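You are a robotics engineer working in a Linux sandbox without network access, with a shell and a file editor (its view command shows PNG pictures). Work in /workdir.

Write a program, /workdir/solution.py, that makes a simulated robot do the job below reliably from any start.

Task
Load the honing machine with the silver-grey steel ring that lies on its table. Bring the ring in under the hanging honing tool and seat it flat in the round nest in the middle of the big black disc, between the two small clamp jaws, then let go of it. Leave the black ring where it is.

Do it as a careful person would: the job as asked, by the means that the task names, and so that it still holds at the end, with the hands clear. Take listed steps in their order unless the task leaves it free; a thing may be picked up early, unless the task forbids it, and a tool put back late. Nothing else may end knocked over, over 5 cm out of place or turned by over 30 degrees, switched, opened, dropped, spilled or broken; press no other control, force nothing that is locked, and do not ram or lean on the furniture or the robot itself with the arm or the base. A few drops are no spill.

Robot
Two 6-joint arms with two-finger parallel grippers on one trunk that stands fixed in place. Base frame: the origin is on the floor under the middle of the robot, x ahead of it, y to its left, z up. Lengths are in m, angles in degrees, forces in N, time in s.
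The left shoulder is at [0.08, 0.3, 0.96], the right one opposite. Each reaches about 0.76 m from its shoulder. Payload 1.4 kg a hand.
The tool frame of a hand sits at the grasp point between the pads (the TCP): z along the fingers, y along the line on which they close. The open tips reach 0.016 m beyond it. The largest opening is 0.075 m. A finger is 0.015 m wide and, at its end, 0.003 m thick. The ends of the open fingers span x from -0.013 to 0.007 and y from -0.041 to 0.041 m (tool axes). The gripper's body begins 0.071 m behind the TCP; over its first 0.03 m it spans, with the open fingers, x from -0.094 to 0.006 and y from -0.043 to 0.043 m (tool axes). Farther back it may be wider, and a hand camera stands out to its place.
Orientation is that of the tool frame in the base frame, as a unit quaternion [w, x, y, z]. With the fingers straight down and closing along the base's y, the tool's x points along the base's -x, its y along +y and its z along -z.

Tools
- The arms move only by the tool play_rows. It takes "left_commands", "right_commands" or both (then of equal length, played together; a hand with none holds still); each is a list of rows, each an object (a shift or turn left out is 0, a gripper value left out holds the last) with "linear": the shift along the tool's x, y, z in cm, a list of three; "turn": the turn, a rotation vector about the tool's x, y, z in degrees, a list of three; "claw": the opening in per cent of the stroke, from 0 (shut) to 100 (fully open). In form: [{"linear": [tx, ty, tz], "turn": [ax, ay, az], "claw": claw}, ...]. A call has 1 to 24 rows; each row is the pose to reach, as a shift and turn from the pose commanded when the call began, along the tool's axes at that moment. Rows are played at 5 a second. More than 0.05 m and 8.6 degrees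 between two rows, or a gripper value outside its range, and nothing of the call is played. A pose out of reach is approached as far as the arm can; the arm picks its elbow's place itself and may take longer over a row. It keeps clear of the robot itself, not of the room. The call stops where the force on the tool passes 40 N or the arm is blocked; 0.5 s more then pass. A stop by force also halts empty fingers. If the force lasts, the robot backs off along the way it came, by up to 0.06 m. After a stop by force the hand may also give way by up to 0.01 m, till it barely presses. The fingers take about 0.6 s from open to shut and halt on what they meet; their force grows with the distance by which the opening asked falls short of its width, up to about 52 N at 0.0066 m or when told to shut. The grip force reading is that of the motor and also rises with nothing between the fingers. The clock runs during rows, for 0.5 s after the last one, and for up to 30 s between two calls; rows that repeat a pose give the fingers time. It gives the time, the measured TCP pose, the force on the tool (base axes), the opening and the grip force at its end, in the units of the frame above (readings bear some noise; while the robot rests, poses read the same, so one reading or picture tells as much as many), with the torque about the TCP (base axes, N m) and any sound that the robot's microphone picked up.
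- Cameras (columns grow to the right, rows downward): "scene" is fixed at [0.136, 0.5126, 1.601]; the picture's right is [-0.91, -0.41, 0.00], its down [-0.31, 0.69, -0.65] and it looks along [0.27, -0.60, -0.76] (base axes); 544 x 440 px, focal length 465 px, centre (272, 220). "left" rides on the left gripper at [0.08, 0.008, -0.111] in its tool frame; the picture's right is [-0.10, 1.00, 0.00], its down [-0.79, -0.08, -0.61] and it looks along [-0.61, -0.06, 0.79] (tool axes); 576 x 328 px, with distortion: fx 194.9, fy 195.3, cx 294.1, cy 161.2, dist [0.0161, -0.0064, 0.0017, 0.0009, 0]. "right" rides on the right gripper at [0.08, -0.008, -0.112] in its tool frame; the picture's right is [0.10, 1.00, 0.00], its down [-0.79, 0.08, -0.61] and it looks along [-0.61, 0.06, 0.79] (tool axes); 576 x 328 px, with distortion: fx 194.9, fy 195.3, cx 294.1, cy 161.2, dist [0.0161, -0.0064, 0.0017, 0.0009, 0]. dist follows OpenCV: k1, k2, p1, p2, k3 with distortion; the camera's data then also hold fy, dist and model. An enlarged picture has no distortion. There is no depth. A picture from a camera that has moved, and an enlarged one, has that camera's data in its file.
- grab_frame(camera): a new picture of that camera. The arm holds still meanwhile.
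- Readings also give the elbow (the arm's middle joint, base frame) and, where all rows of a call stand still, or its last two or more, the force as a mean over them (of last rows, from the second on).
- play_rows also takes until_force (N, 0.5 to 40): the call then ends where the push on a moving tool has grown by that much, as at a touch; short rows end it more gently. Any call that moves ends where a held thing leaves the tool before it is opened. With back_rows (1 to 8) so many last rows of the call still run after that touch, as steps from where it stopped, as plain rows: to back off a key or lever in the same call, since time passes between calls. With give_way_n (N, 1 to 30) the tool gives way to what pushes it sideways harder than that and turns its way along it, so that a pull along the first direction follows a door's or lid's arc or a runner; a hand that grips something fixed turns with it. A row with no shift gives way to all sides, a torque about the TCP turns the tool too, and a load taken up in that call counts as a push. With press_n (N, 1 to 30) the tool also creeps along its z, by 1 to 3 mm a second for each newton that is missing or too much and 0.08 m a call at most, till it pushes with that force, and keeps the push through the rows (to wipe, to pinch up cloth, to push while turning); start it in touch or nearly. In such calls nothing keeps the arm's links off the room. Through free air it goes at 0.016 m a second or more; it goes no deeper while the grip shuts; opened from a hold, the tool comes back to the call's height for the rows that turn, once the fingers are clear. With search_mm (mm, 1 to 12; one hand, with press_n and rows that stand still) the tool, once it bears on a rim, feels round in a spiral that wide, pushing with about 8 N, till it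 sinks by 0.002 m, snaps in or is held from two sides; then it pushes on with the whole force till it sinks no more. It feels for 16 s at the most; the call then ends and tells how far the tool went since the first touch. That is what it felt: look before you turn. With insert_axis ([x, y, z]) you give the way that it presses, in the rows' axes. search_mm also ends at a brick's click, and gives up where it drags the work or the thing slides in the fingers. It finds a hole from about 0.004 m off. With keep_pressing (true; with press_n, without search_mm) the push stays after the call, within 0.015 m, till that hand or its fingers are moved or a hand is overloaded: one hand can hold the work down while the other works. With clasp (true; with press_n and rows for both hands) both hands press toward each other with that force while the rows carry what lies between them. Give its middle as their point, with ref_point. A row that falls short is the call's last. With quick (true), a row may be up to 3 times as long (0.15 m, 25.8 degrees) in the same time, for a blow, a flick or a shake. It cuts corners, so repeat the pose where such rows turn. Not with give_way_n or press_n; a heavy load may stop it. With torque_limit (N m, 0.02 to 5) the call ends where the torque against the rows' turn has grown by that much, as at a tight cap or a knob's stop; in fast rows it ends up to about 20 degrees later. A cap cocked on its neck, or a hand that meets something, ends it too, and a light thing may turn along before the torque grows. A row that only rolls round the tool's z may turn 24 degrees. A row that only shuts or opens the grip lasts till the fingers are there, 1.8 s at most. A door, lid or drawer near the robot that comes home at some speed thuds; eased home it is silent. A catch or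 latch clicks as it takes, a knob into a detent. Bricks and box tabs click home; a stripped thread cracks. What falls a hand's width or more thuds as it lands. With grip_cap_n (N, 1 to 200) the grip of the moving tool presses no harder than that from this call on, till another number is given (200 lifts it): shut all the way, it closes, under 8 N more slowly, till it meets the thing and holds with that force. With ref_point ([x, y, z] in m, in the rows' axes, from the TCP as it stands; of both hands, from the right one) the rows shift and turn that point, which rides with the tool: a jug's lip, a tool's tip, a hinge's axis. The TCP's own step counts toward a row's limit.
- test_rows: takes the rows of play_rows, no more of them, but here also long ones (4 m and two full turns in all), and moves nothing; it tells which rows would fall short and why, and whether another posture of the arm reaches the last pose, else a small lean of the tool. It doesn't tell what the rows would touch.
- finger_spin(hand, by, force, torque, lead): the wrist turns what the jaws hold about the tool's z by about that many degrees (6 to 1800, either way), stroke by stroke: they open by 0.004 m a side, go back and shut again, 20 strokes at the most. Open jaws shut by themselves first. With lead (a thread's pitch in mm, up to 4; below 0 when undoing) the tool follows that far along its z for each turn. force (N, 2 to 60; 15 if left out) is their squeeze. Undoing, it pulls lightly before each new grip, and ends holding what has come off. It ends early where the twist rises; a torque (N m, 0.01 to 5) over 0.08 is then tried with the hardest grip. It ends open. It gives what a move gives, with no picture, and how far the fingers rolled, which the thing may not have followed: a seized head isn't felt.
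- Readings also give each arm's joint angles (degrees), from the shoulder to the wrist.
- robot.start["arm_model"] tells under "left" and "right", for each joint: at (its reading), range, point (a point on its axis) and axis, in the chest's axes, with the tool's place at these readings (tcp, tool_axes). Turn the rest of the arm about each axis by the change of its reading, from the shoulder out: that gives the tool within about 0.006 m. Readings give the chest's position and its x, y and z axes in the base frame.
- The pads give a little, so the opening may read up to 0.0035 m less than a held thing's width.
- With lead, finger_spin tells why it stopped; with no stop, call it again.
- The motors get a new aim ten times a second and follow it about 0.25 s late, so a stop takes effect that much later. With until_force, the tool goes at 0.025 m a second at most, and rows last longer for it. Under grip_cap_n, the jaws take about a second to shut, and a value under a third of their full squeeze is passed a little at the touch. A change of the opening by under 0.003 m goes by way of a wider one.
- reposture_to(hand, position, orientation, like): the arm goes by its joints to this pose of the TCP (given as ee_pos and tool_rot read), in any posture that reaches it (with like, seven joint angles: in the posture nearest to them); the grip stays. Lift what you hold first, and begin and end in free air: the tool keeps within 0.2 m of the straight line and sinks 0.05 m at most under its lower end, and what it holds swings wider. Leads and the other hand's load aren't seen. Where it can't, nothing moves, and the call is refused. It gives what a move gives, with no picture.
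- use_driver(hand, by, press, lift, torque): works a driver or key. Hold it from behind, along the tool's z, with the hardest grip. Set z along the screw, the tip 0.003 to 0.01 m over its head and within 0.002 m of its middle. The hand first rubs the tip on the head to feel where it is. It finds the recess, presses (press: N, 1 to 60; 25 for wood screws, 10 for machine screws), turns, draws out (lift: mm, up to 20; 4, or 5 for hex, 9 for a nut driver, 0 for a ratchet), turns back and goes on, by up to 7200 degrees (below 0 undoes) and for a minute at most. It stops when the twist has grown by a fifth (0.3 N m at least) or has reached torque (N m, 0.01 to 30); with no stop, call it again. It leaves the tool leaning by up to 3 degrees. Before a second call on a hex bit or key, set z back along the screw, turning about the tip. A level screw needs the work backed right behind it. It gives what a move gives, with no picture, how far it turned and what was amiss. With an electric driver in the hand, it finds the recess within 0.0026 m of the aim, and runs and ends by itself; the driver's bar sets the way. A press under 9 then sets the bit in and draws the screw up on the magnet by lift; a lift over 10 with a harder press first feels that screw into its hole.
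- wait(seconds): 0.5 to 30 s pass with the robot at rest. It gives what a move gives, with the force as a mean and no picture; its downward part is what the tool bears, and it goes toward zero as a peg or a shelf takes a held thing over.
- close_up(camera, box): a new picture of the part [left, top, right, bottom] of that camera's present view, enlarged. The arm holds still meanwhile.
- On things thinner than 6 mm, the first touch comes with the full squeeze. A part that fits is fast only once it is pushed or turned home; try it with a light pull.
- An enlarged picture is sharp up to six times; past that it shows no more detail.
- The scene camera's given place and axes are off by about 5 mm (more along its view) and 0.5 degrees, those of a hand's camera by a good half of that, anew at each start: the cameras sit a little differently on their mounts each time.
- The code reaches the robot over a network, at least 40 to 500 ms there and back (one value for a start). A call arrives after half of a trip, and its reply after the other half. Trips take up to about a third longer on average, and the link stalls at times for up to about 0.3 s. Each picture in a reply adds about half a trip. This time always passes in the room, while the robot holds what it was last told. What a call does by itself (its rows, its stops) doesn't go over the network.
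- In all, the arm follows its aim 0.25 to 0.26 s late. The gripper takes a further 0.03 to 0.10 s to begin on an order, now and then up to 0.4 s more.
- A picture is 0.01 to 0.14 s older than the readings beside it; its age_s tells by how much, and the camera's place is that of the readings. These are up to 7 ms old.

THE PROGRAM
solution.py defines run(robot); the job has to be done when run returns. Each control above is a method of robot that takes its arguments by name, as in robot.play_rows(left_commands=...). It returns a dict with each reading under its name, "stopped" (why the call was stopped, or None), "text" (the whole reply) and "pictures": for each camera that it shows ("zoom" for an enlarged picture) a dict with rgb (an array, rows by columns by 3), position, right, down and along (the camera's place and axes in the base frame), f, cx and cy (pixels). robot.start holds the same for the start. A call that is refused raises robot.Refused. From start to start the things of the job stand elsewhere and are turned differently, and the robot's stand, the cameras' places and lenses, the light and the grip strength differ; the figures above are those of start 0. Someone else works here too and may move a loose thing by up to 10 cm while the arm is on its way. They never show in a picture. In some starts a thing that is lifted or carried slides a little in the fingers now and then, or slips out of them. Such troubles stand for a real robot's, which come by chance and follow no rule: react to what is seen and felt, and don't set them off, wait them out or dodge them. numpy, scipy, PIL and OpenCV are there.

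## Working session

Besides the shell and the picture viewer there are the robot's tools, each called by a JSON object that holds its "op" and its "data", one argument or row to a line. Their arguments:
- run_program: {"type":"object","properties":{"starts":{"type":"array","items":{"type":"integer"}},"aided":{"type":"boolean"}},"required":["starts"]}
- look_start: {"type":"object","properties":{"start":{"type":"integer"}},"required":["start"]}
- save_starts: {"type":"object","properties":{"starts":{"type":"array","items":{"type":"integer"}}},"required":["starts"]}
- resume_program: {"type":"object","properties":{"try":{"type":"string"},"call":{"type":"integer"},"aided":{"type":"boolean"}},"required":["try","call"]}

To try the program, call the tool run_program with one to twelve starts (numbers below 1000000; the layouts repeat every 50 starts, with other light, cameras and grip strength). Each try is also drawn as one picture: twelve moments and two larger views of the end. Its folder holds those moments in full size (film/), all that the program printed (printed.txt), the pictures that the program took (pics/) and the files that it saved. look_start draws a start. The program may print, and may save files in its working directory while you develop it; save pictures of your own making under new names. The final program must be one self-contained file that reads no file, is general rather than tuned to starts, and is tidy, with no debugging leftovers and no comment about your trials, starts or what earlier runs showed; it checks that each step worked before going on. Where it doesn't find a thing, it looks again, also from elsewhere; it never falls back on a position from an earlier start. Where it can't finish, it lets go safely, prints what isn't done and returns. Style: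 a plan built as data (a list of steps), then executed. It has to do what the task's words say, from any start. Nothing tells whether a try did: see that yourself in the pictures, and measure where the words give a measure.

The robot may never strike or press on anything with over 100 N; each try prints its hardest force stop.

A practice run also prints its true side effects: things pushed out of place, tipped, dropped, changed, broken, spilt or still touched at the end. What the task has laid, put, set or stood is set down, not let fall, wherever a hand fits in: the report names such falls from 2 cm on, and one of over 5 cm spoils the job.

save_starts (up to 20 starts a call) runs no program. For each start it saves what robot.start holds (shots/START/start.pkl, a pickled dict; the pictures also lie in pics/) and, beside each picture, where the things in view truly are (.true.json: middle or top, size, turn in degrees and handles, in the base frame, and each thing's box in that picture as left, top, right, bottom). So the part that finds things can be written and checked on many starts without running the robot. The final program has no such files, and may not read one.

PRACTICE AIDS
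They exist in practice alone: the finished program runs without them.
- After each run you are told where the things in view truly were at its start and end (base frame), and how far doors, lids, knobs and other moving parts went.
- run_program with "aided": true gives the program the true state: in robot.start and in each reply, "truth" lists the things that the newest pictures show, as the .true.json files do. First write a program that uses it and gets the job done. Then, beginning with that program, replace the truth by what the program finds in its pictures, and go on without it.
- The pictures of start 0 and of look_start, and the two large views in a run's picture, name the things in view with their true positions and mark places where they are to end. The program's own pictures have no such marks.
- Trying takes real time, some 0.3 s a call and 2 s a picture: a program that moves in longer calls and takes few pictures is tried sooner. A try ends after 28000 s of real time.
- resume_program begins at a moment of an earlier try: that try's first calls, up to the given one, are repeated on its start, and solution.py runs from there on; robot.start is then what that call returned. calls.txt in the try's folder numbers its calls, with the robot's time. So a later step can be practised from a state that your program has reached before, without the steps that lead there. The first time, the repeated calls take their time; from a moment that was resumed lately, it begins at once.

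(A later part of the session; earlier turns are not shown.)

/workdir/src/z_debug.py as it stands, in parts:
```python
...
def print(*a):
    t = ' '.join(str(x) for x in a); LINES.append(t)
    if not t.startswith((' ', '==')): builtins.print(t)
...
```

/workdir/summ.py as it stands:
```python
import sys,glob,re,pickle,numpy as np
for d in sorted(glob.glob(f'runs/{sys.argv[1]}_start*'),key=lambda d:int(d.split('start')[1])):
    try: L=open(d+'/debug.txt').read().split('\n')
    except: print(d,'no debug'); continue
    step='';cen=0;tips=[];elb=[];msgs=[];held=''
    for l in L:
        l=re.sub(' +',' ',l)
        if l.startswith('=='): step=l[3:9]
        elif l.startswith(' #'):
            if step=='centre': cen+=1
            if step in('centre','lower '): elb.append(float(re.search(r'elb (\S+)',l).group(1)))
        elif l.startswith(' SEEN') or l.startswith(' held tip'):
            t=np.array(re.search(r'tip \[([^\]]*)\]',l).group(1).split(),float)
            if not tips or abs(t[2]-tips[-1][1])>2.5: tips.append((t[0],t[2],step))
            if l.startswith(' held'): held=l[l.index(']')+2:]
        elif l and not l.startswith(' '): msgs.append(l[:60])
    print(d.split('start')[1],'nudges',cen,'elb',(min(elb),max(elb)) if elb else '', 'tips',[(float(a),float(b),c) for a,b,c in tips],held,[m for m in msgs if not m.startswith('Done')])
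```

{"op": "run_program", "data": {
  "starts": [63,20,22,11,23,24,25,27,28,29,0,3],
  "aided": true
}}

```text
start 63: the program ran to its end; ended at 63 s after 39 calls; force stops 0; side effects: none; picture: runs/019_start63/film.png
truly, at the start (base frame, m): raw ring middle [0.515, -0.027, 0.871], turned 62.0 degrees; honing nest top [0.73, 0.02, 0.89], turned -90.0 degrees; master ring middle [0.533, 0.137, 0.871], turned -90.0 degrees; clamp jaw middle [0.73, 0.089, 0.909], slid to -0.0 (shut 0.0, open 0.022); clamp jaw middle [0.73, -0.049, 0.909], slid to -0.0 (shut 0.0, open 0.022)
truly, at the end (base frame, m): raw ring middle [0.729, 0.02, 0.901], turned 55.0 degrees; honing nest top [0.73, 0.02, 0.89], turned -90.0 degrees; master ring middle [0.533, 0.137, 0.871], turned -90.0 degrees; clamp jaw middle [0.73, 0.089, 0.909], slid to -0.0 (shut 0.0, open 0.022); clamp jaw middle [0.73, -0.049, 0.909], slid to -0.0 (shut 0.0, open 0.022); honing mandrel middle [0.73, 0.02, 1.196], turned to 0.0 degrees (shut 0.0, open 360.0)
truly, parts that move: clamp jaw slides from 0 (shut) to 22 (open) mm: -0 at the start, -0 to -0 on the way, -0 at the end; honing mandrel turns from 0 (shut) to 360 (open) degrees: 0 at the start, 0 to 0 on the way, 0 at the end
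Done: the ring lies flat in the nest.

start 20: the program ran to its end; ended at 69 s after 36 calls; force stops 0; side effects: none; picture: runs/019_start20/film.png
truly, at the start (base frame, m): raw ring middle [0.478, -0.067, 0.871], turned 92.0 degrees; honing nest top [0.68, 0.02, 0.89], turned -90.0 degrees; master ring middle [0.51, 0.173, 0.871], turned -90.0 degrees; clamp jaw middle [0.68, 0.089, 0.909], slid to -0.0 (shut 0.0, open 0.022); clamp jaw middle [0.68, -0.049, 0.909], slid to -0.0 (shut 0.0, open 0.022)
truly, at the end (base frame, m): raw ring middle [0.68, 0.021, 0.901], turned 115.0 degrees; honing nest top [0.68, 0.02, 0.89], turned -90.0 degrees; master ring middle [0.51, 0.173, 0.871], turned -90.0 degrees; clamp jaw middle [0.68, 0.089, 0.909], slid to -0.0 (shut 0.0, open 0.022); clamp jaw middle [0.68, -0.049, 0.909], slid to -0.0 (shut 0.0, open 0.022); honing mandrel middle [0.68, 0.02, 1.196], turned to 0.0 degrees (shut 0.0, open 360.0)
truly, parts that move: clamp jaw slides from 0 (shut) to 22 (open) mm: -0 at the start, -0 to -0 on the way, -0 at the end; honing mandrel turns from 0 (shut) to 360 (open) degrees: 0 at the start, 0 to 0 on the way, 0 at the end
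Done: the ring lies flat in the nest.

start 22: the program ran to its end; ended at 79 s after 35 calls; force stops 0; side effects: none; picture: runs/019_start22/film.png
truly, at the start (base frame, m): raw ring middle [0.469, -0.068, 0.871], turned -141.0 degrees; honing nest top [0.68, 0.02, 0.89], turned -90.0 degrees; clamp jaw middle [0.68, 0.089, 0.909], slid to -0.0 (shut 0.0, open 0.022); clamp jaw middle [0.68, -0.049, 0.909], slid to -0.0 (shut 0.0, open 0.022)
truly, at the end (base frame, m): raw ring middle [0.68, 0.02, 0.901], turned -117.0 degrees; honing nest top [0.68, 0.02, 0.89], turned -90.0 degrees; master ring middle [0.51, 0.17, 0.871], turned -90.0 degrees; clamp jaw middle [0.68, 0.089, 0.909], slid to -0.0 (shut 0.0, open 0.022); clamp jaw middle [0.68, -0.049, 0.909], slid to -0.0 (shut 0.0, open 0.022); honing mandrel middle [0.68, 0.02, 1.196], turned to 0.0 degrees (shut 0.0, open 360.0)
truly, parts that move: clamp jaw slides from 0 (shut) to 22 (open) mm: -0 at the start, -0 to -0 on the way, -0 at the end; honing mandrel turns from 0 (shut) to 360 (open) degrees: 0 at the start, 0 to 0 on the way, 0 at the end
Done: the ring lies flat in the nest.

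start 11: the program ran to its end; ended at 67 s after 37 calls; force stops 0; side effects: none; picture: runs/019_start11/film.png
truly, at the start (base frame, m): raw ring middle [0.517, -0.044, 0.871], turned 15.0 degrees; honing nest top [0.73, 0.02, 0.89], turned -90.0 degrees; master ring middle [0.56, 0.177, 0.871], turned -90.0 degrees; clamp jaw middle [0.73, 0.089, 0.909], slid to -0.0 (shut 0.0, open 0.022); clamp jaw middle [0.73, -0.049, 0.909], slid to -0.0 (shut 0.0, open 0.022)
truly, at the end (base frame, m): raw ring middle [0.729, 0.018, 0.901], turned 10.0 degrees; honing nest top [0.73, 0.02, 0.89], turned -90.0 degrees; master ring middle [0.56, 0.177, 0.871], turned -90.0 degrees; clamp jaw middle [0.73, 0.089, 0.909], slid to -0.0 (shut 0.0, open 0.022); clamp jaw middle [0.73, -0.049, 0.909], slid to -0.0 (shut 0.0, open 0.022); honing mandrel middle [0.73, 0.02, 1.196], turned to 0.0 degrees (shut 0.0, open 360.0)
truly, parts that move: clamp jaw slides from 0 (shut) to 22 (open) mm: -0 at the start, -0 to -0 on the way, -0 at the end; honing mandrel turns from 0 (shut) to 360 (open) degrees: 0 at the start, 0 to 0 on the way, 0 at the end
Done: the ring lies flat in the nest.

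start 23: the program ran to its end; ended at 89 s after 46 calls; force stops 0; side effects: none; picture: runs/019_start23/film.png
truly, at the start (base frame, m): raw ring middle [0.474, -0.066, 0.871], turned -128.0 degrees; honing nest top [0.68, 0.02, 0.89], turned -90.0 degrees; master ring middle [0.51, 0.173, 0.871], turned -90.0 degrees; clamp jaw middle [0.68, 0.089, 0.909], slid to -0.0 (shut 0.0, open 0.022); clamp jaw middle [0.68, -0.049, 0.909], slid to -0.0 (shut 0.0, open 0.022)
truly, at the end (base frame, m): raw ring middle [0.679, 0.02, 0.901], turned -105.0 degrees; honing nest top [0.68, 0.02, 0.89], turned -90.0 degrees; master ring middle [0.51, 0.173, 0.871], turned -90.0 degrees; clamp jaw middle [0.68, 0.089, 0.909], slid to -0.0 (shut 0.0, open 0.022); clamp jaw middle [0.68, -0.049, 0.909], slid to -0.0 (shut 0.0, open 0.022); honing mandrel middle [0.68, 0.02, 1.196], turned to 0.0 degrees (shut 0.0, open 360.0)
truly, parts that move: clamp jaw slides from 0 (shut) to 22 (open) mm: -0 at the start, -0 to -0 on the way, -0 at the end; honing mandrel turns from 0 (shut) to 360 (open) degrees: 0 at the start, 0 to 0 on the way, 0 at the end
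centre the ring over the nest: the ring and the nest are not both seen
Done: the ring lies flat in the nest.

start 24: the program ran to its end; ended at 76 s after 41 calls; force stops 0; side effects: none; picture: runs/019_start24/film.png
truly, at the start (base frame, m): raw ring middle [0.492, -0.07, 0.871], turned -100.0 degrees; honing nest top [0.68, 0.02, 0.89], turned -90.0 degrees; master ring middle [0.51, 0.157, 0.871], turned -90.0 degrees; clamp jaw middle [0.68, 0.089, 0.909], slid to -0.0 (shut 0.0, open 0.022); clamp jaw middle [0.68, -0.049, 0.909], slid to -0.0 (shut 0.0, open 0.022)
truly, at the end (base frame, m): raw ring middle [0.68, 0.02, 0.901], turned -88.0 degrees; honing nest top [0.68, 0.02, 0.89], turned -90.0 degrees; master ring middle [0.51, 0.157, 0.871], turned -90.0 degrees; clamp jaw middle [0.68, 0.089, 0.909], slid to -0.0 (shut 0.0, open 0.022); clamp jaw middle [0.68, -0.049, 0.909], slid to -0.0 (shut 0.0, open 0.022); honing mandrel middle [0.68, 0.02, 1.196], turned to 0.0 degrees (shut 0.0, open 360.0)
truly, parts that move: clamp jaw slides from 0 (shut) to 22 (open) mm: -0 at the start, -0 to -0 on the way, -0 at the end; honing mandrel turns from 0 (shut) to 360 (open) degrees: 0 at the start, 0 to 0 on the way, 0 at the end
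Done: the ring lies flat in the nest.

start 25: the program ran to its end; ended at 75 s after 42 calls; force stops 0; side effects: none; picture: runs/019_start25/film.png
truly, at the start (base frame, m): raw ring middle [0.464, -0.043, 0.871], turned 37.0 degrees; honing nest top [0.68, 0.02, 0.89], turned -90.0 degrees; master ring middle [0.475, 0.137, 0.871], turned -90.0 degrees; clamp jaw middle [0.68, 0.089, 0.909], slid to -0.0 (shut 0.0, open 0.022); clamp jaw middle [0.68, -0.049, 0.909], slid to -0.0 (shut 0.0, open 0.022)
truly, at the end (base frame, m): raw ring middle [0.678, 0.02, 0.901], turned 57.0 degrees; honing nest top [0.68, 0.02, 0.89], turned -90.0 degrees; master ring middle [0.475, 0.137, 0.871], turned -90.0 degrees; clamp jaw middle [0.68, 0.089, 0.909], slid to -0.0 (shut 0.0, open 0.022); clamp jaw middle [0.68, -0.049, 0.909], slid to -0.0 (shut 0.0, open 0.022); honing mandrel middle [0.68, 0.02, 1.196], turned to 0.0 degrees (shut 0.0, open 360.0)
truly, parts that move: clamp jaw slides from 0 (shut) to 22 (open) mm: -0 at the start, -0 to -0 on the way, -0 at the end; honing mandrel turns from 0 (shut) to 360 (open) degrees: 0 at the start, 0 to 0 on the way, 0 at the end
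lower the ring into the nest: the ring has not gone into the nest
Done: the ring lies flat in the nest.

start 27: the program ran to its end; ended at 66 s after 37 calls; force stops 0; side effects: none; picture: runs/019_start27/film.png
truly, at the start (base frame, m): raw ring middle [0.529, 0.002, 0.871], turned -147.0 degrees; honing nest top [0.73, 0.07, 0.89], turned -90.0 degrees; master ring middle [0.56, 0.229, 0.871], turned -90.0 degrees; clamp jaw middle [0.73, 0.139, 0.909], slid to -0.0 (shut 0.0, open 0.022); clamp jaw middle [0.73, 0.001, 0.909], slid to -0.0 (shut 0.0, open 0.022)
truly, at the end (base frame, m): raw ring middle [0.731, 0.07, 0.901], turned -131.0 degrees; honing nest top [0.73, 0.07, 0.89], turned -90.0 degrees; master ring middle [0.56, 0.229, 0.871], turned -90.0 degrees; clamp jaw middle [0.73, 0.139, 0.909], slid to -0.0 (shut 0.0, open 0.022); clamp jaw middle [0.73, 0.001, 0.909], slid to -0.0 (shut 0.0, open 0.022); honing mandrel middle [0.73, 0.07, 1.196], turned to 0.0 degrees (shut 0.0, open 360.0)
truly, parts that move: clamp jaw slides from 0 (shut) to 22 (open) mm: -0 at the start, -0 to -0 on the way, -0 at the end; honing mandrel turns from 0 (shut) to 360 (open) degrees: 0 at the start, 0 to 0 on the way, 0 at the end
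Done: the ring lies flat in the nest.

start 28: the program ran to its end; ended at 57 s after 33 calls; force stops 0; side effects: none; picture: runs/019_start28/film.png
truly, at the start (base frame, m): raw ring middle [0.479, -0.047, 0.871], turned 168.0 degrees; honing nest top [0.68, 0.02, 0.89], turned -90.0 degrees; clamp jaw middle [0.68, 0.089, 0.909], slid to -0.0 (shut 0.0, open 0.022); clamp jaw middle [0.68, -0.049, 0.909], slid to -0.0 (shut 0.0, open 0.022)
truly, at the end (base frame, m): raw ring middle [0.679, 0.02, 0.901], turned -171.0 degrees; honing nest top [0.68, 0.02, 0.89], turned -90.0 degrees; master ring middle [0.51, 0.178, 0.871], turned -90.0 degrees; clamp jaw middle [0.68, 0.089, 0.909], slid to -0.0 (shut 0.0, open 0.022); clamp jaw middle [0.68, -0.049, 0.909], slid to -0.0 (shut 0.0, open 0.022); honing mandrel middle [0.68, 0.02, 1.196], turned to 0.0 degrees (shut 0.0, open 360.0)
truly, parts that move: clamp jaw slides from 0 (shut) to 22 (open) mm: -0 at the start, -0 to -0 on the way, -0 at the end; honing mandrel turns from 0 (shut) to 360 (open) degrees: 0 at the start, 0 to 0 on the way, 0 at the end
Done: the ring lies flat in the nest.

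start 29: the program ran to its end; ended at 62 s after 40 calls; force stops 0; side effects: none; picture: runs/019_start29/film.png
truly, at the start (base frame, m): raw ring middle [0.47, -0.027, 0.871], turned 96.0 degrees; honing nest top [0.68, 0.02, 0.89], turned -90.0 degrees; master ring middle [0.51, 0.169, 0.871], turned -90.0 degrees; clamp jaw middle [0.68, 0.089, 0.909], slid to -0.0 (shut 0.0, open 0.022); clamp jaw middle [0.68, -0.049, 0.909], slid to -0.0 (shut 0.0, open 0.022)
truly, at the end (base frame, m): raw ring middle [0.679, 0.021, 0.901], turned 114.0 degrees; honing nest top [0.68, 0.02, 0.89], turned -90.0 degrees; master ring middle [0.51, 0.169, 0.871], turned -90.0 degrees; clamp jaw middle [0.68, 0.089, 0.909], slid to -0.0 (shut 0.0, open 0.022); clamp jaw middle [0.68, -0.049, 0.909], slid to -0.0 (shut 0.0, open 0.022); honing mandrel middle [0.68, 0.02, 1.196], turned to 0.0 degrees (shut 0.0, open 360.0)
truly, parts that move: clamp jaw slides from 0 (shut) to 22 (open) mm: -0 at the start, -0 to -0 on the way, -0 at the end; honing mandrel turns from 0 (shut) to 360 (open) degrees: 0 at the start, 0 to 0 on the way, 0 at the end
lower the ring into the nest: the ring has not gone into the nest
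Done: the ring lies flat in the nest.

start 0: the program ran to its end; ended at 56 s after 35 calls; force stops 0; side effects: none; picture: runs/019_start0/film.png
truly, at the start (base frame, m): raw ring middle [0.416, -0.12, 0.871], turned -159.0 degrees; honing nest top [0.63, -0.03, 0.89], turned -90.0 degrees; master ring middle [0.46, 0.12, 0.871], turned -90.0 degrees; clamp jaw middle [0.63, -0.099, 0.909], slid to -0.0 (shut 0.0, open 0.022); clamp jaw middle [0.63, 0.039, 0.909], slid to -0.0 (shut 0.0, open 0.022)
truly, at the end (base frame, m): raw ring middle [0.63, -0.031, 0.901], turned -166.0 degrees; honing nest top [0.63, -0.03, 0.89], turned -90.0 degrees; master ring middle [0.46, 0.12, 0.871], turned -90.0 degrees; clamp jaw middle [0.63, -0.099, 0.909], slid to -0.0 (shut 0.0, open 0.022); clamp jaw middle [0.63, 0.039, 0.909], slid to -0.0 (shut 0.0, open 0.022); honing mandrel middle [0.63, -0.03, 1.196], turned to 0.0 degrees (shut 0.0, open 360.0)
truly, parts that move: clamp jaw slides from 0 (shut) to 22 (open) mm: -0 at the start, -0 to -0 on the way, -0 at the end; honing mandrel turns from 0 (shut) to 360 (open) degrees: 0 at the start, 0 to 0 on the way, 0 at the end
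Done: the ring lies flat in the nest.

start 3: the program ran to its end; ended at 60 s after 35 calls; force stops 0; side effects: none; picture: runs/019_start3/film.png
truly, at the start (base frame, m): raw ring middle [0.485, -0.117, 0.871], turned 38.0 degrees; honing nest top [0.68, -0.03, 0.89], turned -90.0 degrees; master ring middle [0.488, 0.087, 0.871], turned -90.0 degrees; clamp jaw middle [0.68, -0.099, 0.909], slid to -0.0 (shut 0.0, open 0.022); clamp jaw middle [0.68, 0.039, 0.909], slid to -0.0 (shut 0.0, open 0.022)
truly, at the end (base frame, m): raw ring middle [0.68, -0.031, 0.901], turned 33.0 degrees; honing nest top [0.68, -0.03, 0.89], turned -90.0 degrees; master ring middle [0.488, 0.087, 0.871], turned -90.0 degrees; clamp jaw middle [0.68, -0.099, 0.909], slid to -0.0 (shut 0.0, open 0.022); clamp jaw middle [0.68, 0.039, 0.909], slid to -0.0 (shut 0.0, open 0.022); honing mandrel middle [0.68, -0.03, 1.196], turned to 0.0 degrees (shut 0.0, open 360.0)
truly, parts that move: clamp jaw slides from 0 (shut) to 22 (open) mm: -0 at the start, -0 to -0 on the way, -0 at the end; honing mandrel turns from 0 (shut) to 360 (open) degrees: 0 at the start, 0 to 0 on the way, 0 at the end
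Done: the ring lies flat in the nest.
```

```bash
cd /workdir && python3 summ.py 019; for s in 25 29; do echo "--- $s"; sed -n '/== bring the ring under/,/== let go/p' runs/019_start$s/debug.txt | grep -v "fit " | sed 's/  */ /g' | cut -c1-230; done; echo --- 23; sed -n '/== centre/,/== lift/p' runs/019_start23/debug.txt | sed 's/  */ /g' | cut -c1-230 | head -40
```

```text
0 nudges 2 elb (77.4, 77.5) tips [(2.2, 10.9, 'check ')] [-0. 62.2 0. ] cost 0.18 reach 30.0 seat [ 0. 0. 10.] []
3 nudges 2 elb (53.2, 53.5) tips [(4.2, 12.4, 'check ')] [-0. 63.8 0. ] cost 0.15 reach 28.4 seat [0. 0. 9.3] []
11 nudges 2 elb (31.0, 32.2) tips [(-2.9, 12.0, 'check ')] [-0. 66.7 0. ] cost 0.96 reach 4.2 seat [ 0.2 1. -22.4] []
20 nudges 1 elb (56.6, 57.0) tips [(4.9, 11.8, 'check ')] [-0. 62.3 0. ] cost 0.24 reach 30.0 seat [-0.1 -1. -9.7] []
22 nudges 1 elb (56.9, 57.0) tips [(5.3, 13.9, 'check ')] [-0. 62.8 0. ] cost 0.17 reach 30.0 seat [-0.1 -1. -9.7] []
23 nudges 2 elb (53.3, 56.7) tips [(4.9, 11.6, 'check ')] [-0. 62.1 0. ] cost 0.22 reach 30.0 seat [-0.1 -1. -9.7] ['centre the ring over the nest: the ring and the nest are not']
24 nudges 4 elb (54.2, 54.8) tips [(3.1, 11.7, 'check ')] [-0. 62.1 0. ] cost 0.21 reach 30.0 seat [-0.1 -1. -9.6] []
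25 nudges 4 elb (55.7, 57.2) tips [(4.2, 11.3, 'check ')] [-0. 62.8 0. ] cost 0.15 reach 30.0 seat [ 0. 0. -9.6] ['lower the ring into the nest: the ring has not gone into the']
27 nudges 3 elb (35.1, 36.8) tips [(2.1, 12.8, 'check ')] [-0. 65.3 0. ] cost 0.26 reach 7.5 seat [ 0.1 1. -7.5] []
28 nudges 1 elb (64.0, 64.0) tips [(4.1, 12.8, 'check ')] [-0. 62.8 0. ] cost 0.20 reach 30.0 seat [-0.1 -1. -9.8] []
29 nudges 3 elb (47.0, 47.5) tips [(0.5, 11.9, 'check ')] [-0. 64.5 0. ] cost 0.19 reach 21.1 seat [ 0.1 1. -9.5] ['lower the ring into the nest: the ring has not gone into the']
63 nudges 3 elb (23.8, 31.0) tips [(-1.6, 13.3, 'check ')] [-0. 66.5 0. ] cost 1.60 reach 3.3 seat [ 0. 0. -22.2] []
--- 25
== bring the ring under the tool t 34.5 call 20
 #21 t39.8 miss [-0.1 -0.6 0.2] hand [-6.9 0. 42.7] [-9.6 64.4 -0.6] ask [-6.1 9. -9. 6.5 -5.9 -4.3] got [-6.1 9. -9. 6.6 -6. -4.1] lag [-0.2 1. -0.7 0.6 -0.1 -0.5] elb 57.2 w 59.1 L1.0 TRUE ring [ 1. -2. 19.] tilt 1
== centre the ring over the nest t 39.8 call 21
 SEEN ring [ 1.3 -2. 18.5] tilt [-1.2 1. ] tip [ 4.2 -0.6 11.2] [-0. 62.7 0. ] TRUE ring [ 1. -2. 19.] tilt 1
 #23 t42.5 miss [1.2 0.1 1.7] hand [-6. 0.6 42.4] [-9.3 64. -0.7] ask [0. 0. 0. 0.4 0.4 0. ] got [0. 0. 0. 0. 0.4 0. ] lag [-0. 0.3 -0.4 1.1 0.5 -0.1] elb 57.2 w 59.1 L1.0 TRUE ring [ 2. 0. 19.] tilt 1
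 SEEN ring [ 1.8 -0.3 18.7] tilt [-1.4 1. ] tip [ 4.5 -0.5 11.3] [-0. 62.4 0. ] TRUE ring [ 2. 0. 19.] tilt 1
 #25 t45.3 miss [-1.1 -0.5 -1.1] hand [-8.4 1.2 39.3] [-9.4 63.1 -0.5] ask [0. 0. 0. 0.4 0. 0. ] got [ 0. 0. 0. 0.9 -0.1 0. ] lag [ 0. 0.1 -0.3 0.3 0.3 -0.1] elb 57.2 w 59.1 L1.0 TRUE ring [-1. 1. 16.] tilt 0
 SEEN ring [-0.4 1. 15.8] tilt [-0.5 0.6] tip [ 3.9 -0.5 11.4] [-0. 62.6 0. ] TRUE ring [-1. 1. 16.] tilt 0
 #27 t48.0 miss [ 1. -0.5 2.3] hand [-6.7 0.3 42.5] [-9.7 63.9 -0.7] ask [ 0. 0. 0. -0.4 -0.2 0. ] got [ 0. 0. -0.2 -0.6 -0.3 -0.1] lag [ 0. 0.1 -0.1 -0.3 -0.1 0.1] elb 57.0 w 59.1 L1.0 TRUE ring [ 1. -1. 19.] tilt 1
 SEEN ring [ 1.3 -1. 19.1] tilt [-1.5 1. ] tip [ 4.3 -0.1 11. ] [-0. 62.2 0. ] TRUE ring [ 1. -1. 19.] tilt 1
== lower the ring into the nest t 48.0 call 28
 #29 t51.5 miss [ 3.1 -0.1 12.6] hand [-4.4 -0.1 33.7] [-9.7 63.4 -0.6] ask [0. 1.8 0. 0. 0. 0. ] got [ 0. 1.3 -0.8 -0.1 0. 0.1] lag [ 0. 1.5 0.6 0.3 0.2 -0.1] elb 56.2 w 59.1 L1.0 TRUE ring [ 3. -2. 9.] tilt 4
 SEEN ring [ 3.4 -1.9 9.2] tilt [-3. 1.2] tip [ 4.6 -0.6 13.2] [-0. 60.4 0. ] TRUE ring [ 3. -2. 9.] tilt 4
lower the ring into the nest: the ring has not gone into the nest
== centre the ring over the nest t 51.5 call 30
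 SEEN ring [ 3.5 -1.9 9.2] tilt [-2.8 1.2] tip [ 4.4 -0.6 13.3] [-0. 60.6 0. ] TRUE ring [ 3. -2. 9.] tilt 4
 #32 t55.0 miss [-0.9 -0.9 -4.6] hand [-8.5 0.1 40.2] [-9.7 62.5 -0.4] ask [ 0. -1.3 0. 1.5 0. 0. ] got [ 0.1 -0.8 -0.5 2.4 0. 0. ] lag [-0.1 -1.4 0.4 -0.3 0.2 -0. ] elb 55.7 w 59.1 L1.0 TRUE ring [-1. 0. 12.] tilt 3
 SEEN ring [-0.3 0.2 12.6] tilt [-3.1 0.8] tip [ 4.5 -0.4 13.1] [-0. 59.2 0. ] TRUE ring [-1. 0. 12.] tilt 3
== lower the ring into the nest t 55.0 call 33
 #34 t58.2 miss [0.6 0.3 5.1] hand [-8.4 1.5 28.4] [-9.7 61.7 -0.1] ask [0. 1.3 0. 0. 0. 0. ] got [ 0. 0.9 0. -0.2 0. -0.1] lag [-0. 1.2 0.1 0. 0.2 0.1] elb 55.7 w 59.1 L1.0 TRUE ring [-1. 1. 4.] tilt 2
 SEEN ring [-1.1 0.5 4.2] tilt [-1.4 0.4] tip [ 4.8 -0.4 13.3] [-0. 60.3 0. ] TRUE ring [-1. 1. 4.] tilt 2
 #36 t60.8 miss [-1. -0.3 -3.9] hand [-9.1 1.2 26. ] [-9.8 61.4 0. ] ask [0. 0. 0. 0. 0. 0.] got [0.1 0.2 0.2 0.1 0. 0. ] lag [-0.1 -0.1 -0.2 -0.3 0.2 0. ] elb 55.9 w 59.1 L0.0 TRUE ring [-2. 1. 1.] tilt 2
== let go t 60.8 call 36
--- 29
== bring the ring under the tool t 28.7 call 20
 #21 t33.4 miss [-0.6 0.9 -0.7] hand [-7.3 1.5 42.1] [-9.3 64.8 -0.2] ask [-6.2 9. -9. 9. -6.6 -3.9] got [-6.2 9. -9. 9. -6.3 -3.9] lag [-0.1 0.9 -0.4 0.1 -0.6 -0.3] elb 48.0 w 59.9 L1.0 TRUE ring [ 1. 0. 18.] tilt 1
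== centre the ring over the nest t 33.4 call 21
 SEEN ring [ 0.7 0.1 18. ] tilt [-0.1 0. ] tip [ 2.9 0. 12. ] [-0. 64.7 0. ] TRUE ring [ 1. 0. 18.] tilt 1
== lower the ring into the nest t 33.4 call 22
 #23 t36.2 miss [ 2.1 -0.8 11.2] hand [-8.4 0.8 32.9] [-9.3 64.1 0.2] ask [0. 1.7 0. 0. 0. 0. ] got [ 0.1 1.1 -0.5 0. 0. 0. ] lag [-0. 1.6 0.3 -0. -0.1 -0.1] elb 47.5 w 59.9 L1.0 TRUE ring [ 2. 0. 10.] tilt 1
 SEEN ring [ 1.6 -0.3 9.6] tilt [ 0.1 -0.2] tip [ 2. -0.3 11.8] [-0. 64.3 0. ] TRUE ring [ 2. 0. 10.] tilt 1
lower the ring into the nest: the ring has not gone into the nest
== centre the ring over the nest t 36.2 call 24
 SEEN ring [ 1.2 -0.2 9.5] tilt [ 0.2 -0.2] tip [ 2.4 -0.4 11.9] [-0. 64.6 0. ] TRUE ring [ 2. 0. 10.] tilt 1
 #26 t38.8 miss [-1.6 -0.2 -6.1] hand [-10.6 1.1 36.6] [-9.5 63.9 0.3] ask [ 0. -1. 0. 0.5 0. 0. ] got [ 0. -0.6 0. 1. -0.1 0. ] lag [ 0.1 -1.4 -0.1 -0.1 0. -0. ] elb 47.5 w 59.9 L1.0 TRUE ring [ 0. 0. 12.] tilt 0
 SEEN ring [-1.3 0.6 11.1] tilt [ 1.1 -0.6] tip [ 2.9 -0.2 12.2] [-0. 64.7 0. ] TRUE ring [ 0. 0. 12.] tilt 0
 #28 t41.3 miss [ 1.9 -1.1 2. ] hand [-6.9 -0.9 45.4] [-9.5 65.1 -0.1] ask [ 0. -0.5 0. -0.5 0. 0. ] got [ 0.1 -0.4 -0.4 -0.8 0. 0. ] lag [-0. -1.3 0.3 -0.6 0. -0. ] elb 47.1 w 59.9 L1.0 TRUE ring [ 3. -2. 22.] tilt 2
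 SEEN ring [ 3.1 -1.6 22.2] tilt [-1.3 0.4] tip [ 2. -0.5 11.6] [-0. 63.7 0. ] TRUE ring [ 3. -2. 22.] tilt 2
 #30 t43.7 miss [-0.9 0.6 -1. ] hand [-10.2 1.5 42.1] [-9.5 64. 0.1] ask [0. 0. 0. 0.9 0. 0. ] got [0. 0. 0. 1.1 0. 0.1] lag [ 0. -0.4 0.1 0.1 -0. -0.1] elb 47.1 w 59.9 L1.0 TRUE ring [ 0. 0. 19.] tilt 1
 SEEN ring [ 0.3 -0.1 18.5] tilt [-0.1 -0.1] tip [ 2.2 -0.1 11.9] [-0. 63.9 0. ] TRUE ring [ 0. 0. 19.] tilt 1
== lower the ring into the nest t 43.7 call 31
 #32 t46.6 miss [ 0.6 -0.1 4.7] hand [-10.2 1. 26.9] [-9.5 62.9 0.7] ask [0. 1.8 0. 0. 0. 0. ] got [ 0. 1.4 -0.1 0. 0. -0.1] lag [ 0. 1.1 0.1 -0.3 -0. 0. ] elb 47.0 w 59.9 L1.0 TRUE ring [0. 0. 4.] tilt 1
 SEEN ring [-0.4 0.3 3.4] tilt [ 0.7 -0.8] tip [ 1.9 -0.1 11.7] [-0. 63.9 0. ] TRUE ring [0. 0. 4.] tilt 1
 #34 t48.7 miss [-2.2 0.1 -3.4] hand [-11.8 2.5 24.3] [-9.6 62.4 0.8] ask [0. 0. 0. 0. 0. 0.] got [ 0. -0.1 0.5 0.2 -0.1 -0.1] lag [ 0. 0.1 -0.5 -0.5 0.1 0.1] elb 47.5 w 59.9 L0.0 TRUE ring [-1. 1. 1.] tilt 1
== let go t 48.7 call 34
--- 23
== centre the ring over the nest t 45.3 call 23
 fit RING sup 0.54 moved [ 0.2 0.7 -0.3] turned [ 0.4 -0.5 0. ] in-machine [ 2.3 -0.1 15.8]
 fit RING sup 0.54 moved [ 0.2 0.7 -0.3] turned [ 0.4 -0.5 0. ] in-machine [ 2.3 -0.1 15.8]
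 fit RING sup 0.53 moved [0. 0.7 6.6] turned [ 0.4 -0.4 0. ] in-machine [ 2.1 -0.1 15.8]
 fit NEST sup 0.58 moved [0.5 3. 1. ] turned [ 0.1 -0.4 0. ] in-machine [0.5 3. 1. ]
 fit NEST sup 0.58 moved [0.5 3. 1. ] turned [ 0.1 -0.4 0. ] in-machine [0.5 3. 1. ]
 fit NEST sup 0.58 moved [ 0.5 3. -11. ] turned [ 0.1 -0.4 0. ] in-machine [0.5 3. 1. ]
 fit NEST sup 0.58 moved [ 0.5 3. 13. ] turned [ 0.1 -0.4 0. ] in-machine [0.5 3. 1. ]
 SEEN ring [ 1.8 -3.1 14.8] tilt [-1. 0.9] tip [ 5. -0.8 11.6] [-0. 61.9 0. ] TRUE ring [ 1. -3. 15.] tilt 1
 #25 t49.0 miss [ 1.1 -0.6 -0.8] hand [-5.7 -1. 42.2] [-9.3 63.1 -0.3] ask [ 0. -0.6 0. 0.8 0.6 0. ] got [ 0. -0.3 -0.3 0.7 0.6 0. ] lag [-0. -1.3 0.3 0.6 0.5 -0. ] elb 53.3 w 59.4 L1.0 TRUE ring [ 1. -1. 17.] tilt 1
 fit RING sup 0.49 moved [-0.2 -0.4 -0. ] turned [0.3 0.3 0. ] in-machine [ 1. -1.9 18.4]
 fit RING sup 0.49 moved [-0.3 -0.3 -0.1] turned [0.3 0.4 0. ] in-machine [ 1. -1.9 18.4]
 fit RING sup 0.48 moved [-0.3 -0.3 6.9] turned [0.3 0.3 0. ] in-machine [ 0.9 -1.8 18.4]
 fit RING sup 0.54 moved [-0.4 -0.4 -0. ] turned [-0.4 0.6 -0. ] in-machine [ 0.7 -1.9 18.5]
 fit RING sup 0.54 moved [-0.5 -0.4 -0.1] turned [-0.4 0.7 -0. ] in-machine [ 0.7 -1.9 18.4]
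 fit RING sup 0.53 moved [-0.6 -0.4 6.8] turned [-0.4 0.9 -0. ] in-machine [ 0.6 -1.9 18.4]
 fit NEST sup 0.53 moved [-0.2 -0.8 1.1] turned [-0. -0.2 0. ] in-machine [-0.2 -0.8 1.1]
 fit NEST sup 0.52 moved [-0.2 -0.9 1.1] turned [-0. -0.2 0. ] in-machine [-0.2 -0.9 1.1]
 fit NEST sup 0.53 moved [ -0.2 -0.8 -10.9] turned [-0. -0.2 0. ] in-machine [-0.2 -0.8 1.1]
 fit NEST sup 0.53 moved [-0.2 -0.8 13.1] turned [-0. -0.2 0. ] in-machine [-0.2 -0.8 1.1]
centre the ring over the nest: the ring and the nest are not both seen
== lift the ring t 52.7 call 29
== centre the ring over the nest t 63.7 call 34
 fit RING sup 0.55 moved [ 0.6 -0.4 -0.2] turned [0.4 0.1 0. ] in-machine [ 1.7 -0.2 18.6]
 fit RING sup 0.55 moved [ 0.6 -0.4 -0.2] turned [0.4 0.1 0. ] in-machine [ 1.7 -0.2 18.6]
 fit RING sup 0.55 moved [ 0.6 -0.4 6.8] turned [0.4 0.1 0. ] in-machine [ 1.7 -0.2 18.6]
 fit NEST sup 0.58 moved [2.3 5.3 0.5] turned [ 0.1 -0.3 0. ] in-machine [2.3 5.3 0.5]
 fit NEST sup 0.58 moved [2.3 5.3 0.5] turned [ 0.1 -0.3 0. ] in-machine [2.3 5.3 0.5]
 fit NEST sup 0.58 moved [ 2.3 5.3 -11.5] turned [ 0.1 -0.3 0. ] in-machine [2.3 5.3 0.5]
 fit NEST sup 0.58 moved [ 2.3 5.3 12.5] turned [ 0.1 -0.3 0. ] in-machine [2.3 5.3 0.5]
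 SEEN ring [-0.5 -5.5 18.1] tilt [-2.2 0.8] tip [ 5.1 -0.3 11.4] [-0. 62.2 0. ] TRUE ring [-1. -5. 18.] tilt 2
 #36 t67.8 miss [ 0.1 -0.8 0.5] hand [-7. -0.1 42.8] [-8.3 64.7 0.1] ask [0. 0. 0. 0. 1.7 0. ] got [ 0. 0. 0. 0. 1.4 -0.1] lag [-0.1 0. -0.1 0.1 0.5 0. ] elb 56.6 w 59.4 L1.0 TRUE ring [ 1. 0. 19.] tilt 2
 fit RING sup 0.52 moved [-0. 0.1 -0.2] turned [ 0.7 -0.1 0. ] in-machine [ 0.5 -0.8 19.2]
 fit RING sup 0.51 moved [-0.1 0. -0.2] turned [0.7 0. 0. ] in-machine [ 0.4 -0.8 19.1]
 fit RING sup 0.52 moved [0.1 0. 6.8] turned [0.7 0. 0. ] in-machine [ 0.5 -0.8 19.1]
 fit NEST sup 0.58 moved [-0.4 -0.8 0.4] turned [ 0.1 -0. 0. ] in-machine [-0.4 -0.8 0.4]
 fit NEST sup 0.58 moved [-0.4 -0.8 0.4] turned [ 0.1 -0. 0. ] in-machine [-0.4 -0.8 0.4]
 fit NEST sup 0.58 moved [ -0.4 -0.8 -11.6] turned [ 0.1 -0. 0. ] in-machine [-0.4 -0.8 0.4]
 fit NEST sup 0.58 moved [-0.4 -0.8 12.4] turned [ 0.1 -0. 0. ] in-machine [-0.4 -0.8 0.4]
 SEEN ring [ 0.9 -0.2 18.7] tilt [-2.4 0.4] tip [ 5.1 -0.2 11.6] [-0. 62.2 0. ] TRUE ring [ 1. 0. 19.] tilt 2
```

```bash
cd /workdir && cat > t13.py <<'E'
import glob,re,numpy as np
np.set_printoptions(precision=1,suppress=True)
def vec(l,key): return np.array(re.search(key+r' \[([^\]]*)\]',l).group(1).split(),float)
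for d in sorted(glob.glob('runs/01[689]_start*')+glob.glob('runs/02*_start*')):
    try: L=[re.sub(' +',' ',l) for l in open(d+'/debug.txt').read().split('\n') if 'fit ' not in l]
    except: continue
    for i,l in enumerate(L):
        if l.startswith('== lower') and L[i-1].startswith(' SEEN') and L[i+2].startswith(' SEEN'):
            a,m,b=L[i-1],L[i+1],L[i+2]
            pm=[x for x in L[:i] if x.startswith(' #')][-1]
            print(d[5:].ljust(12),'before',vec(a,'SEEN ring'),'after',vec(b,'SEEN ring'),'got',vec(m,'got')[1:4],'prelag',vec(pm,'lag')[1:4],'elb',re.search(r'elb (\S+)',m).group(1),'FAIL' if 'not gone' in L[i+3] else '')
E
python3 t13.py
```

```text
016_start11  before [ 0.7 -0.9 21.2] after [ 0.8 -0.5  0.1] got [ 1.6  0.9 -1.9] prelag [-1.1  1.5 -0.6] elb 24.6 
016_start13  before [ 0.3 -0.4 19. ] after [ 1.  -0.7  6.4] got [ 2.1 -2.   0.8] prelag [ 1.1 -1.5  1.3] elb 29.1 
016_start16  before [ 0.2  0.  16.8] after [ 0.5 -0.1  1.2] got [ 2.  -1.1  0.5] prelag [-0.1 -0.7  0.5] elb 34.3 
016_start17  before [ 0.9 -0.  18.7] after [-0.   0.8  0.4] got [1.6 0.  0. ] prelag [ 0.3 -0.3  1. ] elb 71.3 
016_start18  before [-0.5  0.1 15.9] after [-1.   0.1  0.5] got [ 1.5 -0.3  0. ] prelag [-0.  -0.4  1. ] elb 42.2 
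016_start19  before [ 1.1  1.  20. ] after [-0.6  0.   0.5] got [1.7 0.  0. ] prelag [ 0.  -0.1  0.7] elb 58.1 
016_start6   before [ 1.  -1.2 23.9] after [ 0.  -1.2  1.5] got [ 2.2 -0.7  0.2] prelag [ 1.8 -1.2  0.8] elb 31.0 
016_start8   before [ 1.1  0.1 21.1] after [-0.  -1.   1.3] got [ 1.8  0.1 -0.3] prelag [0.1 0.1 0.2] elb 62.0 
018_start11  before [ 0.8 -0.8 10.3] after [ 3.9 -1.9  9.2] got [ 0.2  0.6 -1.2] prelag [ 0.1 -0.2 -0.3] elb 34.7 FAIL
018_start11  before [-0.7  0.1 15. ] after [ 0.3  0.1 -0.2] got [ 1.6 -0.5  0. ] prelag [ 0.1 -0.4 -0.7] elb 35.3 
018_start13  before [-0.6 -0.8  8.6] after [-0.3 -0.3  4.3] got [-0.7  2.7 -1.7] prelag [-1.1  2.2 -1.3] elb 25.8 
018_start15  before [-0.3 -0.  17.6] after [-1.4 -1.4  0.2] got [ 1.2  0.5 -0.5] prelag [ 0.7 -0.  -0.1] elb 41.3 
018_start20  before [ 0.2 -0.6 17.4] after [-1.8  0.4  0.3] got [ 1.4  0.3 -0.3] prelag [-0.1  0.   0.2] elb 55.4 
018_start21  before [ 0.8 -0.3 15.3] after [ 0.1 -1.3  0.1] got [ 1.3  0.  -0.2] prelag [ 0.3 -0.2 -0.2] elb 52.3 
018_start22  before [ 1.2 -0.1 18.1] after [ 0.8 -0.4  2.6] got [ 1.5  0.1 -0.6] prelag [ 0.   0.2 -0.2] elb 58.9 
018_start26  before [ 0.8 -0.3 19.9] after [ 0.6 -0.8  1.2] got [ 1.9  0.1 -0.5] prelag [ 0.  -0.1 -0.5] elb 82.5 
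018_start56  before [ 0.3 -0.2 11.1] after [0.9 0.1 0.5] got [ 1.   0.  -0.4] prelag [-0.6  0.6 -0.9] elb 25.4 
018_start6   before [-0.1  0.8 10.1] after [-0.6  2.   0.4] got [ 0.1  1.9 -1.1] prelag [-1.5  1.4 -1. ] elb 26.1 
018_start63  before [-1.   0.3  4.1] after [-0.9  0.4  3. ] got [-0.2  0.7 -0.6] prelag [-0.4  0.2 -0.3] elb 26.4 
018_start66  before [ 0.8  0.4 14.1] after [0.9 0.1 0.3] got [ 1.2  0.  -0.2] prelag [ 0.3 -0.7  1.2] elb 36.2 
018_start68  before [-0.1  0.4 17.1] after [-2.6  1.4  1.4] got [ 1.4 -0.2  0.1] prelag [-0.1  0.2  0.6] elb 37.0 
019_start0   before [ 1.6  0.  21.1] after [-0.  -0.6  1.1] got [ 1.9 -0.1  0.1] prelag [ 0.1 -0.3  0.9] elb 77.4 
019_start11  before [ 0.7  0.5 19.1] after [0.6 0.1 1.1] got [ 1.6  0.1 -0.5] prelag [-0.8 -0.9 -0.2] elb 32.1 
019_start20  before [ 1.5 -0.1 18.1] after [-0.7  0.8  0.1] got [ 1.5  0.2 -0.1] prelag [ 0.1 -0.   0.7] elb 56.8 
019_start22  before [-0.3 -0.5 17.6] after [-0.3  0.2  1.7] got [ 1.6 -0.1 -0.5] prelag [ 0.1 -0.2  0.2] elb 56.9 
019_start23  before [ 0.9 -0.2 18.7] after [-0.3  0.2  0.9] got [ 1.6  0.1 -0.3] prelag [ 0.  -0.1  0.1] elb 56.7 
019_start24  before [-0.   0.7 17.6] after [-1.1  0.8 -0. ] got [ 1.7 -0.1 -0.4] prelag [-0.1  0.3 -1.2] elb 54.5 
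019_start25  before [ 1.3 -1.  19.1] after [ 3.4 -1.9  9.2] got [ 1.3 -0.8 -0.1] prelag [ 0.1 -0.1 -0.3] elb 56.2 FAIL
019_start25  before [-0.3  0.2 12.6] after [-1.1  0.5  4.2] got [ 0.9  0.  -0.2] prelag [-1.4  0.4 -0.3] elb 55.7 
019_start27  before [ 0.6  0.  20.3] after [1.  0.  0.2] got [ 2.1 -0.5 -0.3] prelag [0.1 0.3 0.2] elb 35.1 
019_start28  before [ 1.1 -0.9 19.7] after [-0.2 -0.2  1.8] got [ 1.7  0.  -0.1] prelag [ 0.2 -0.   0.8] elb 64.0 
019_start29  before [ 0.7  0.1 18. ] after [ 1.6 -0.3  9.6] got [ 1.1 -0.5  0. ] prelag [ 0.9 -0.4  0.1] elb 47.5 FAIL
019_start29  before [ 0.3 -0.1 18.5] after [-0.4  0.3  3.4] got [ 1.4 -0.1  0. ] prelag [-0.4  0.1  0.1] elb 47.0 
019_start3   before [ 0.8  0.3 23.8] after [-0.5 -1.1  0.3] got [ 2.1 -0.1  0.2] prelag [0.1 0.  0.3] elb 53.2 
019_start63  before [ 1.6 -0.3 27.4] after [-0.8  0.5  5.2] got [-0.5  5.1 -3.3] prelag [-1.8  2.4 -1.6] elb 28.9 
```

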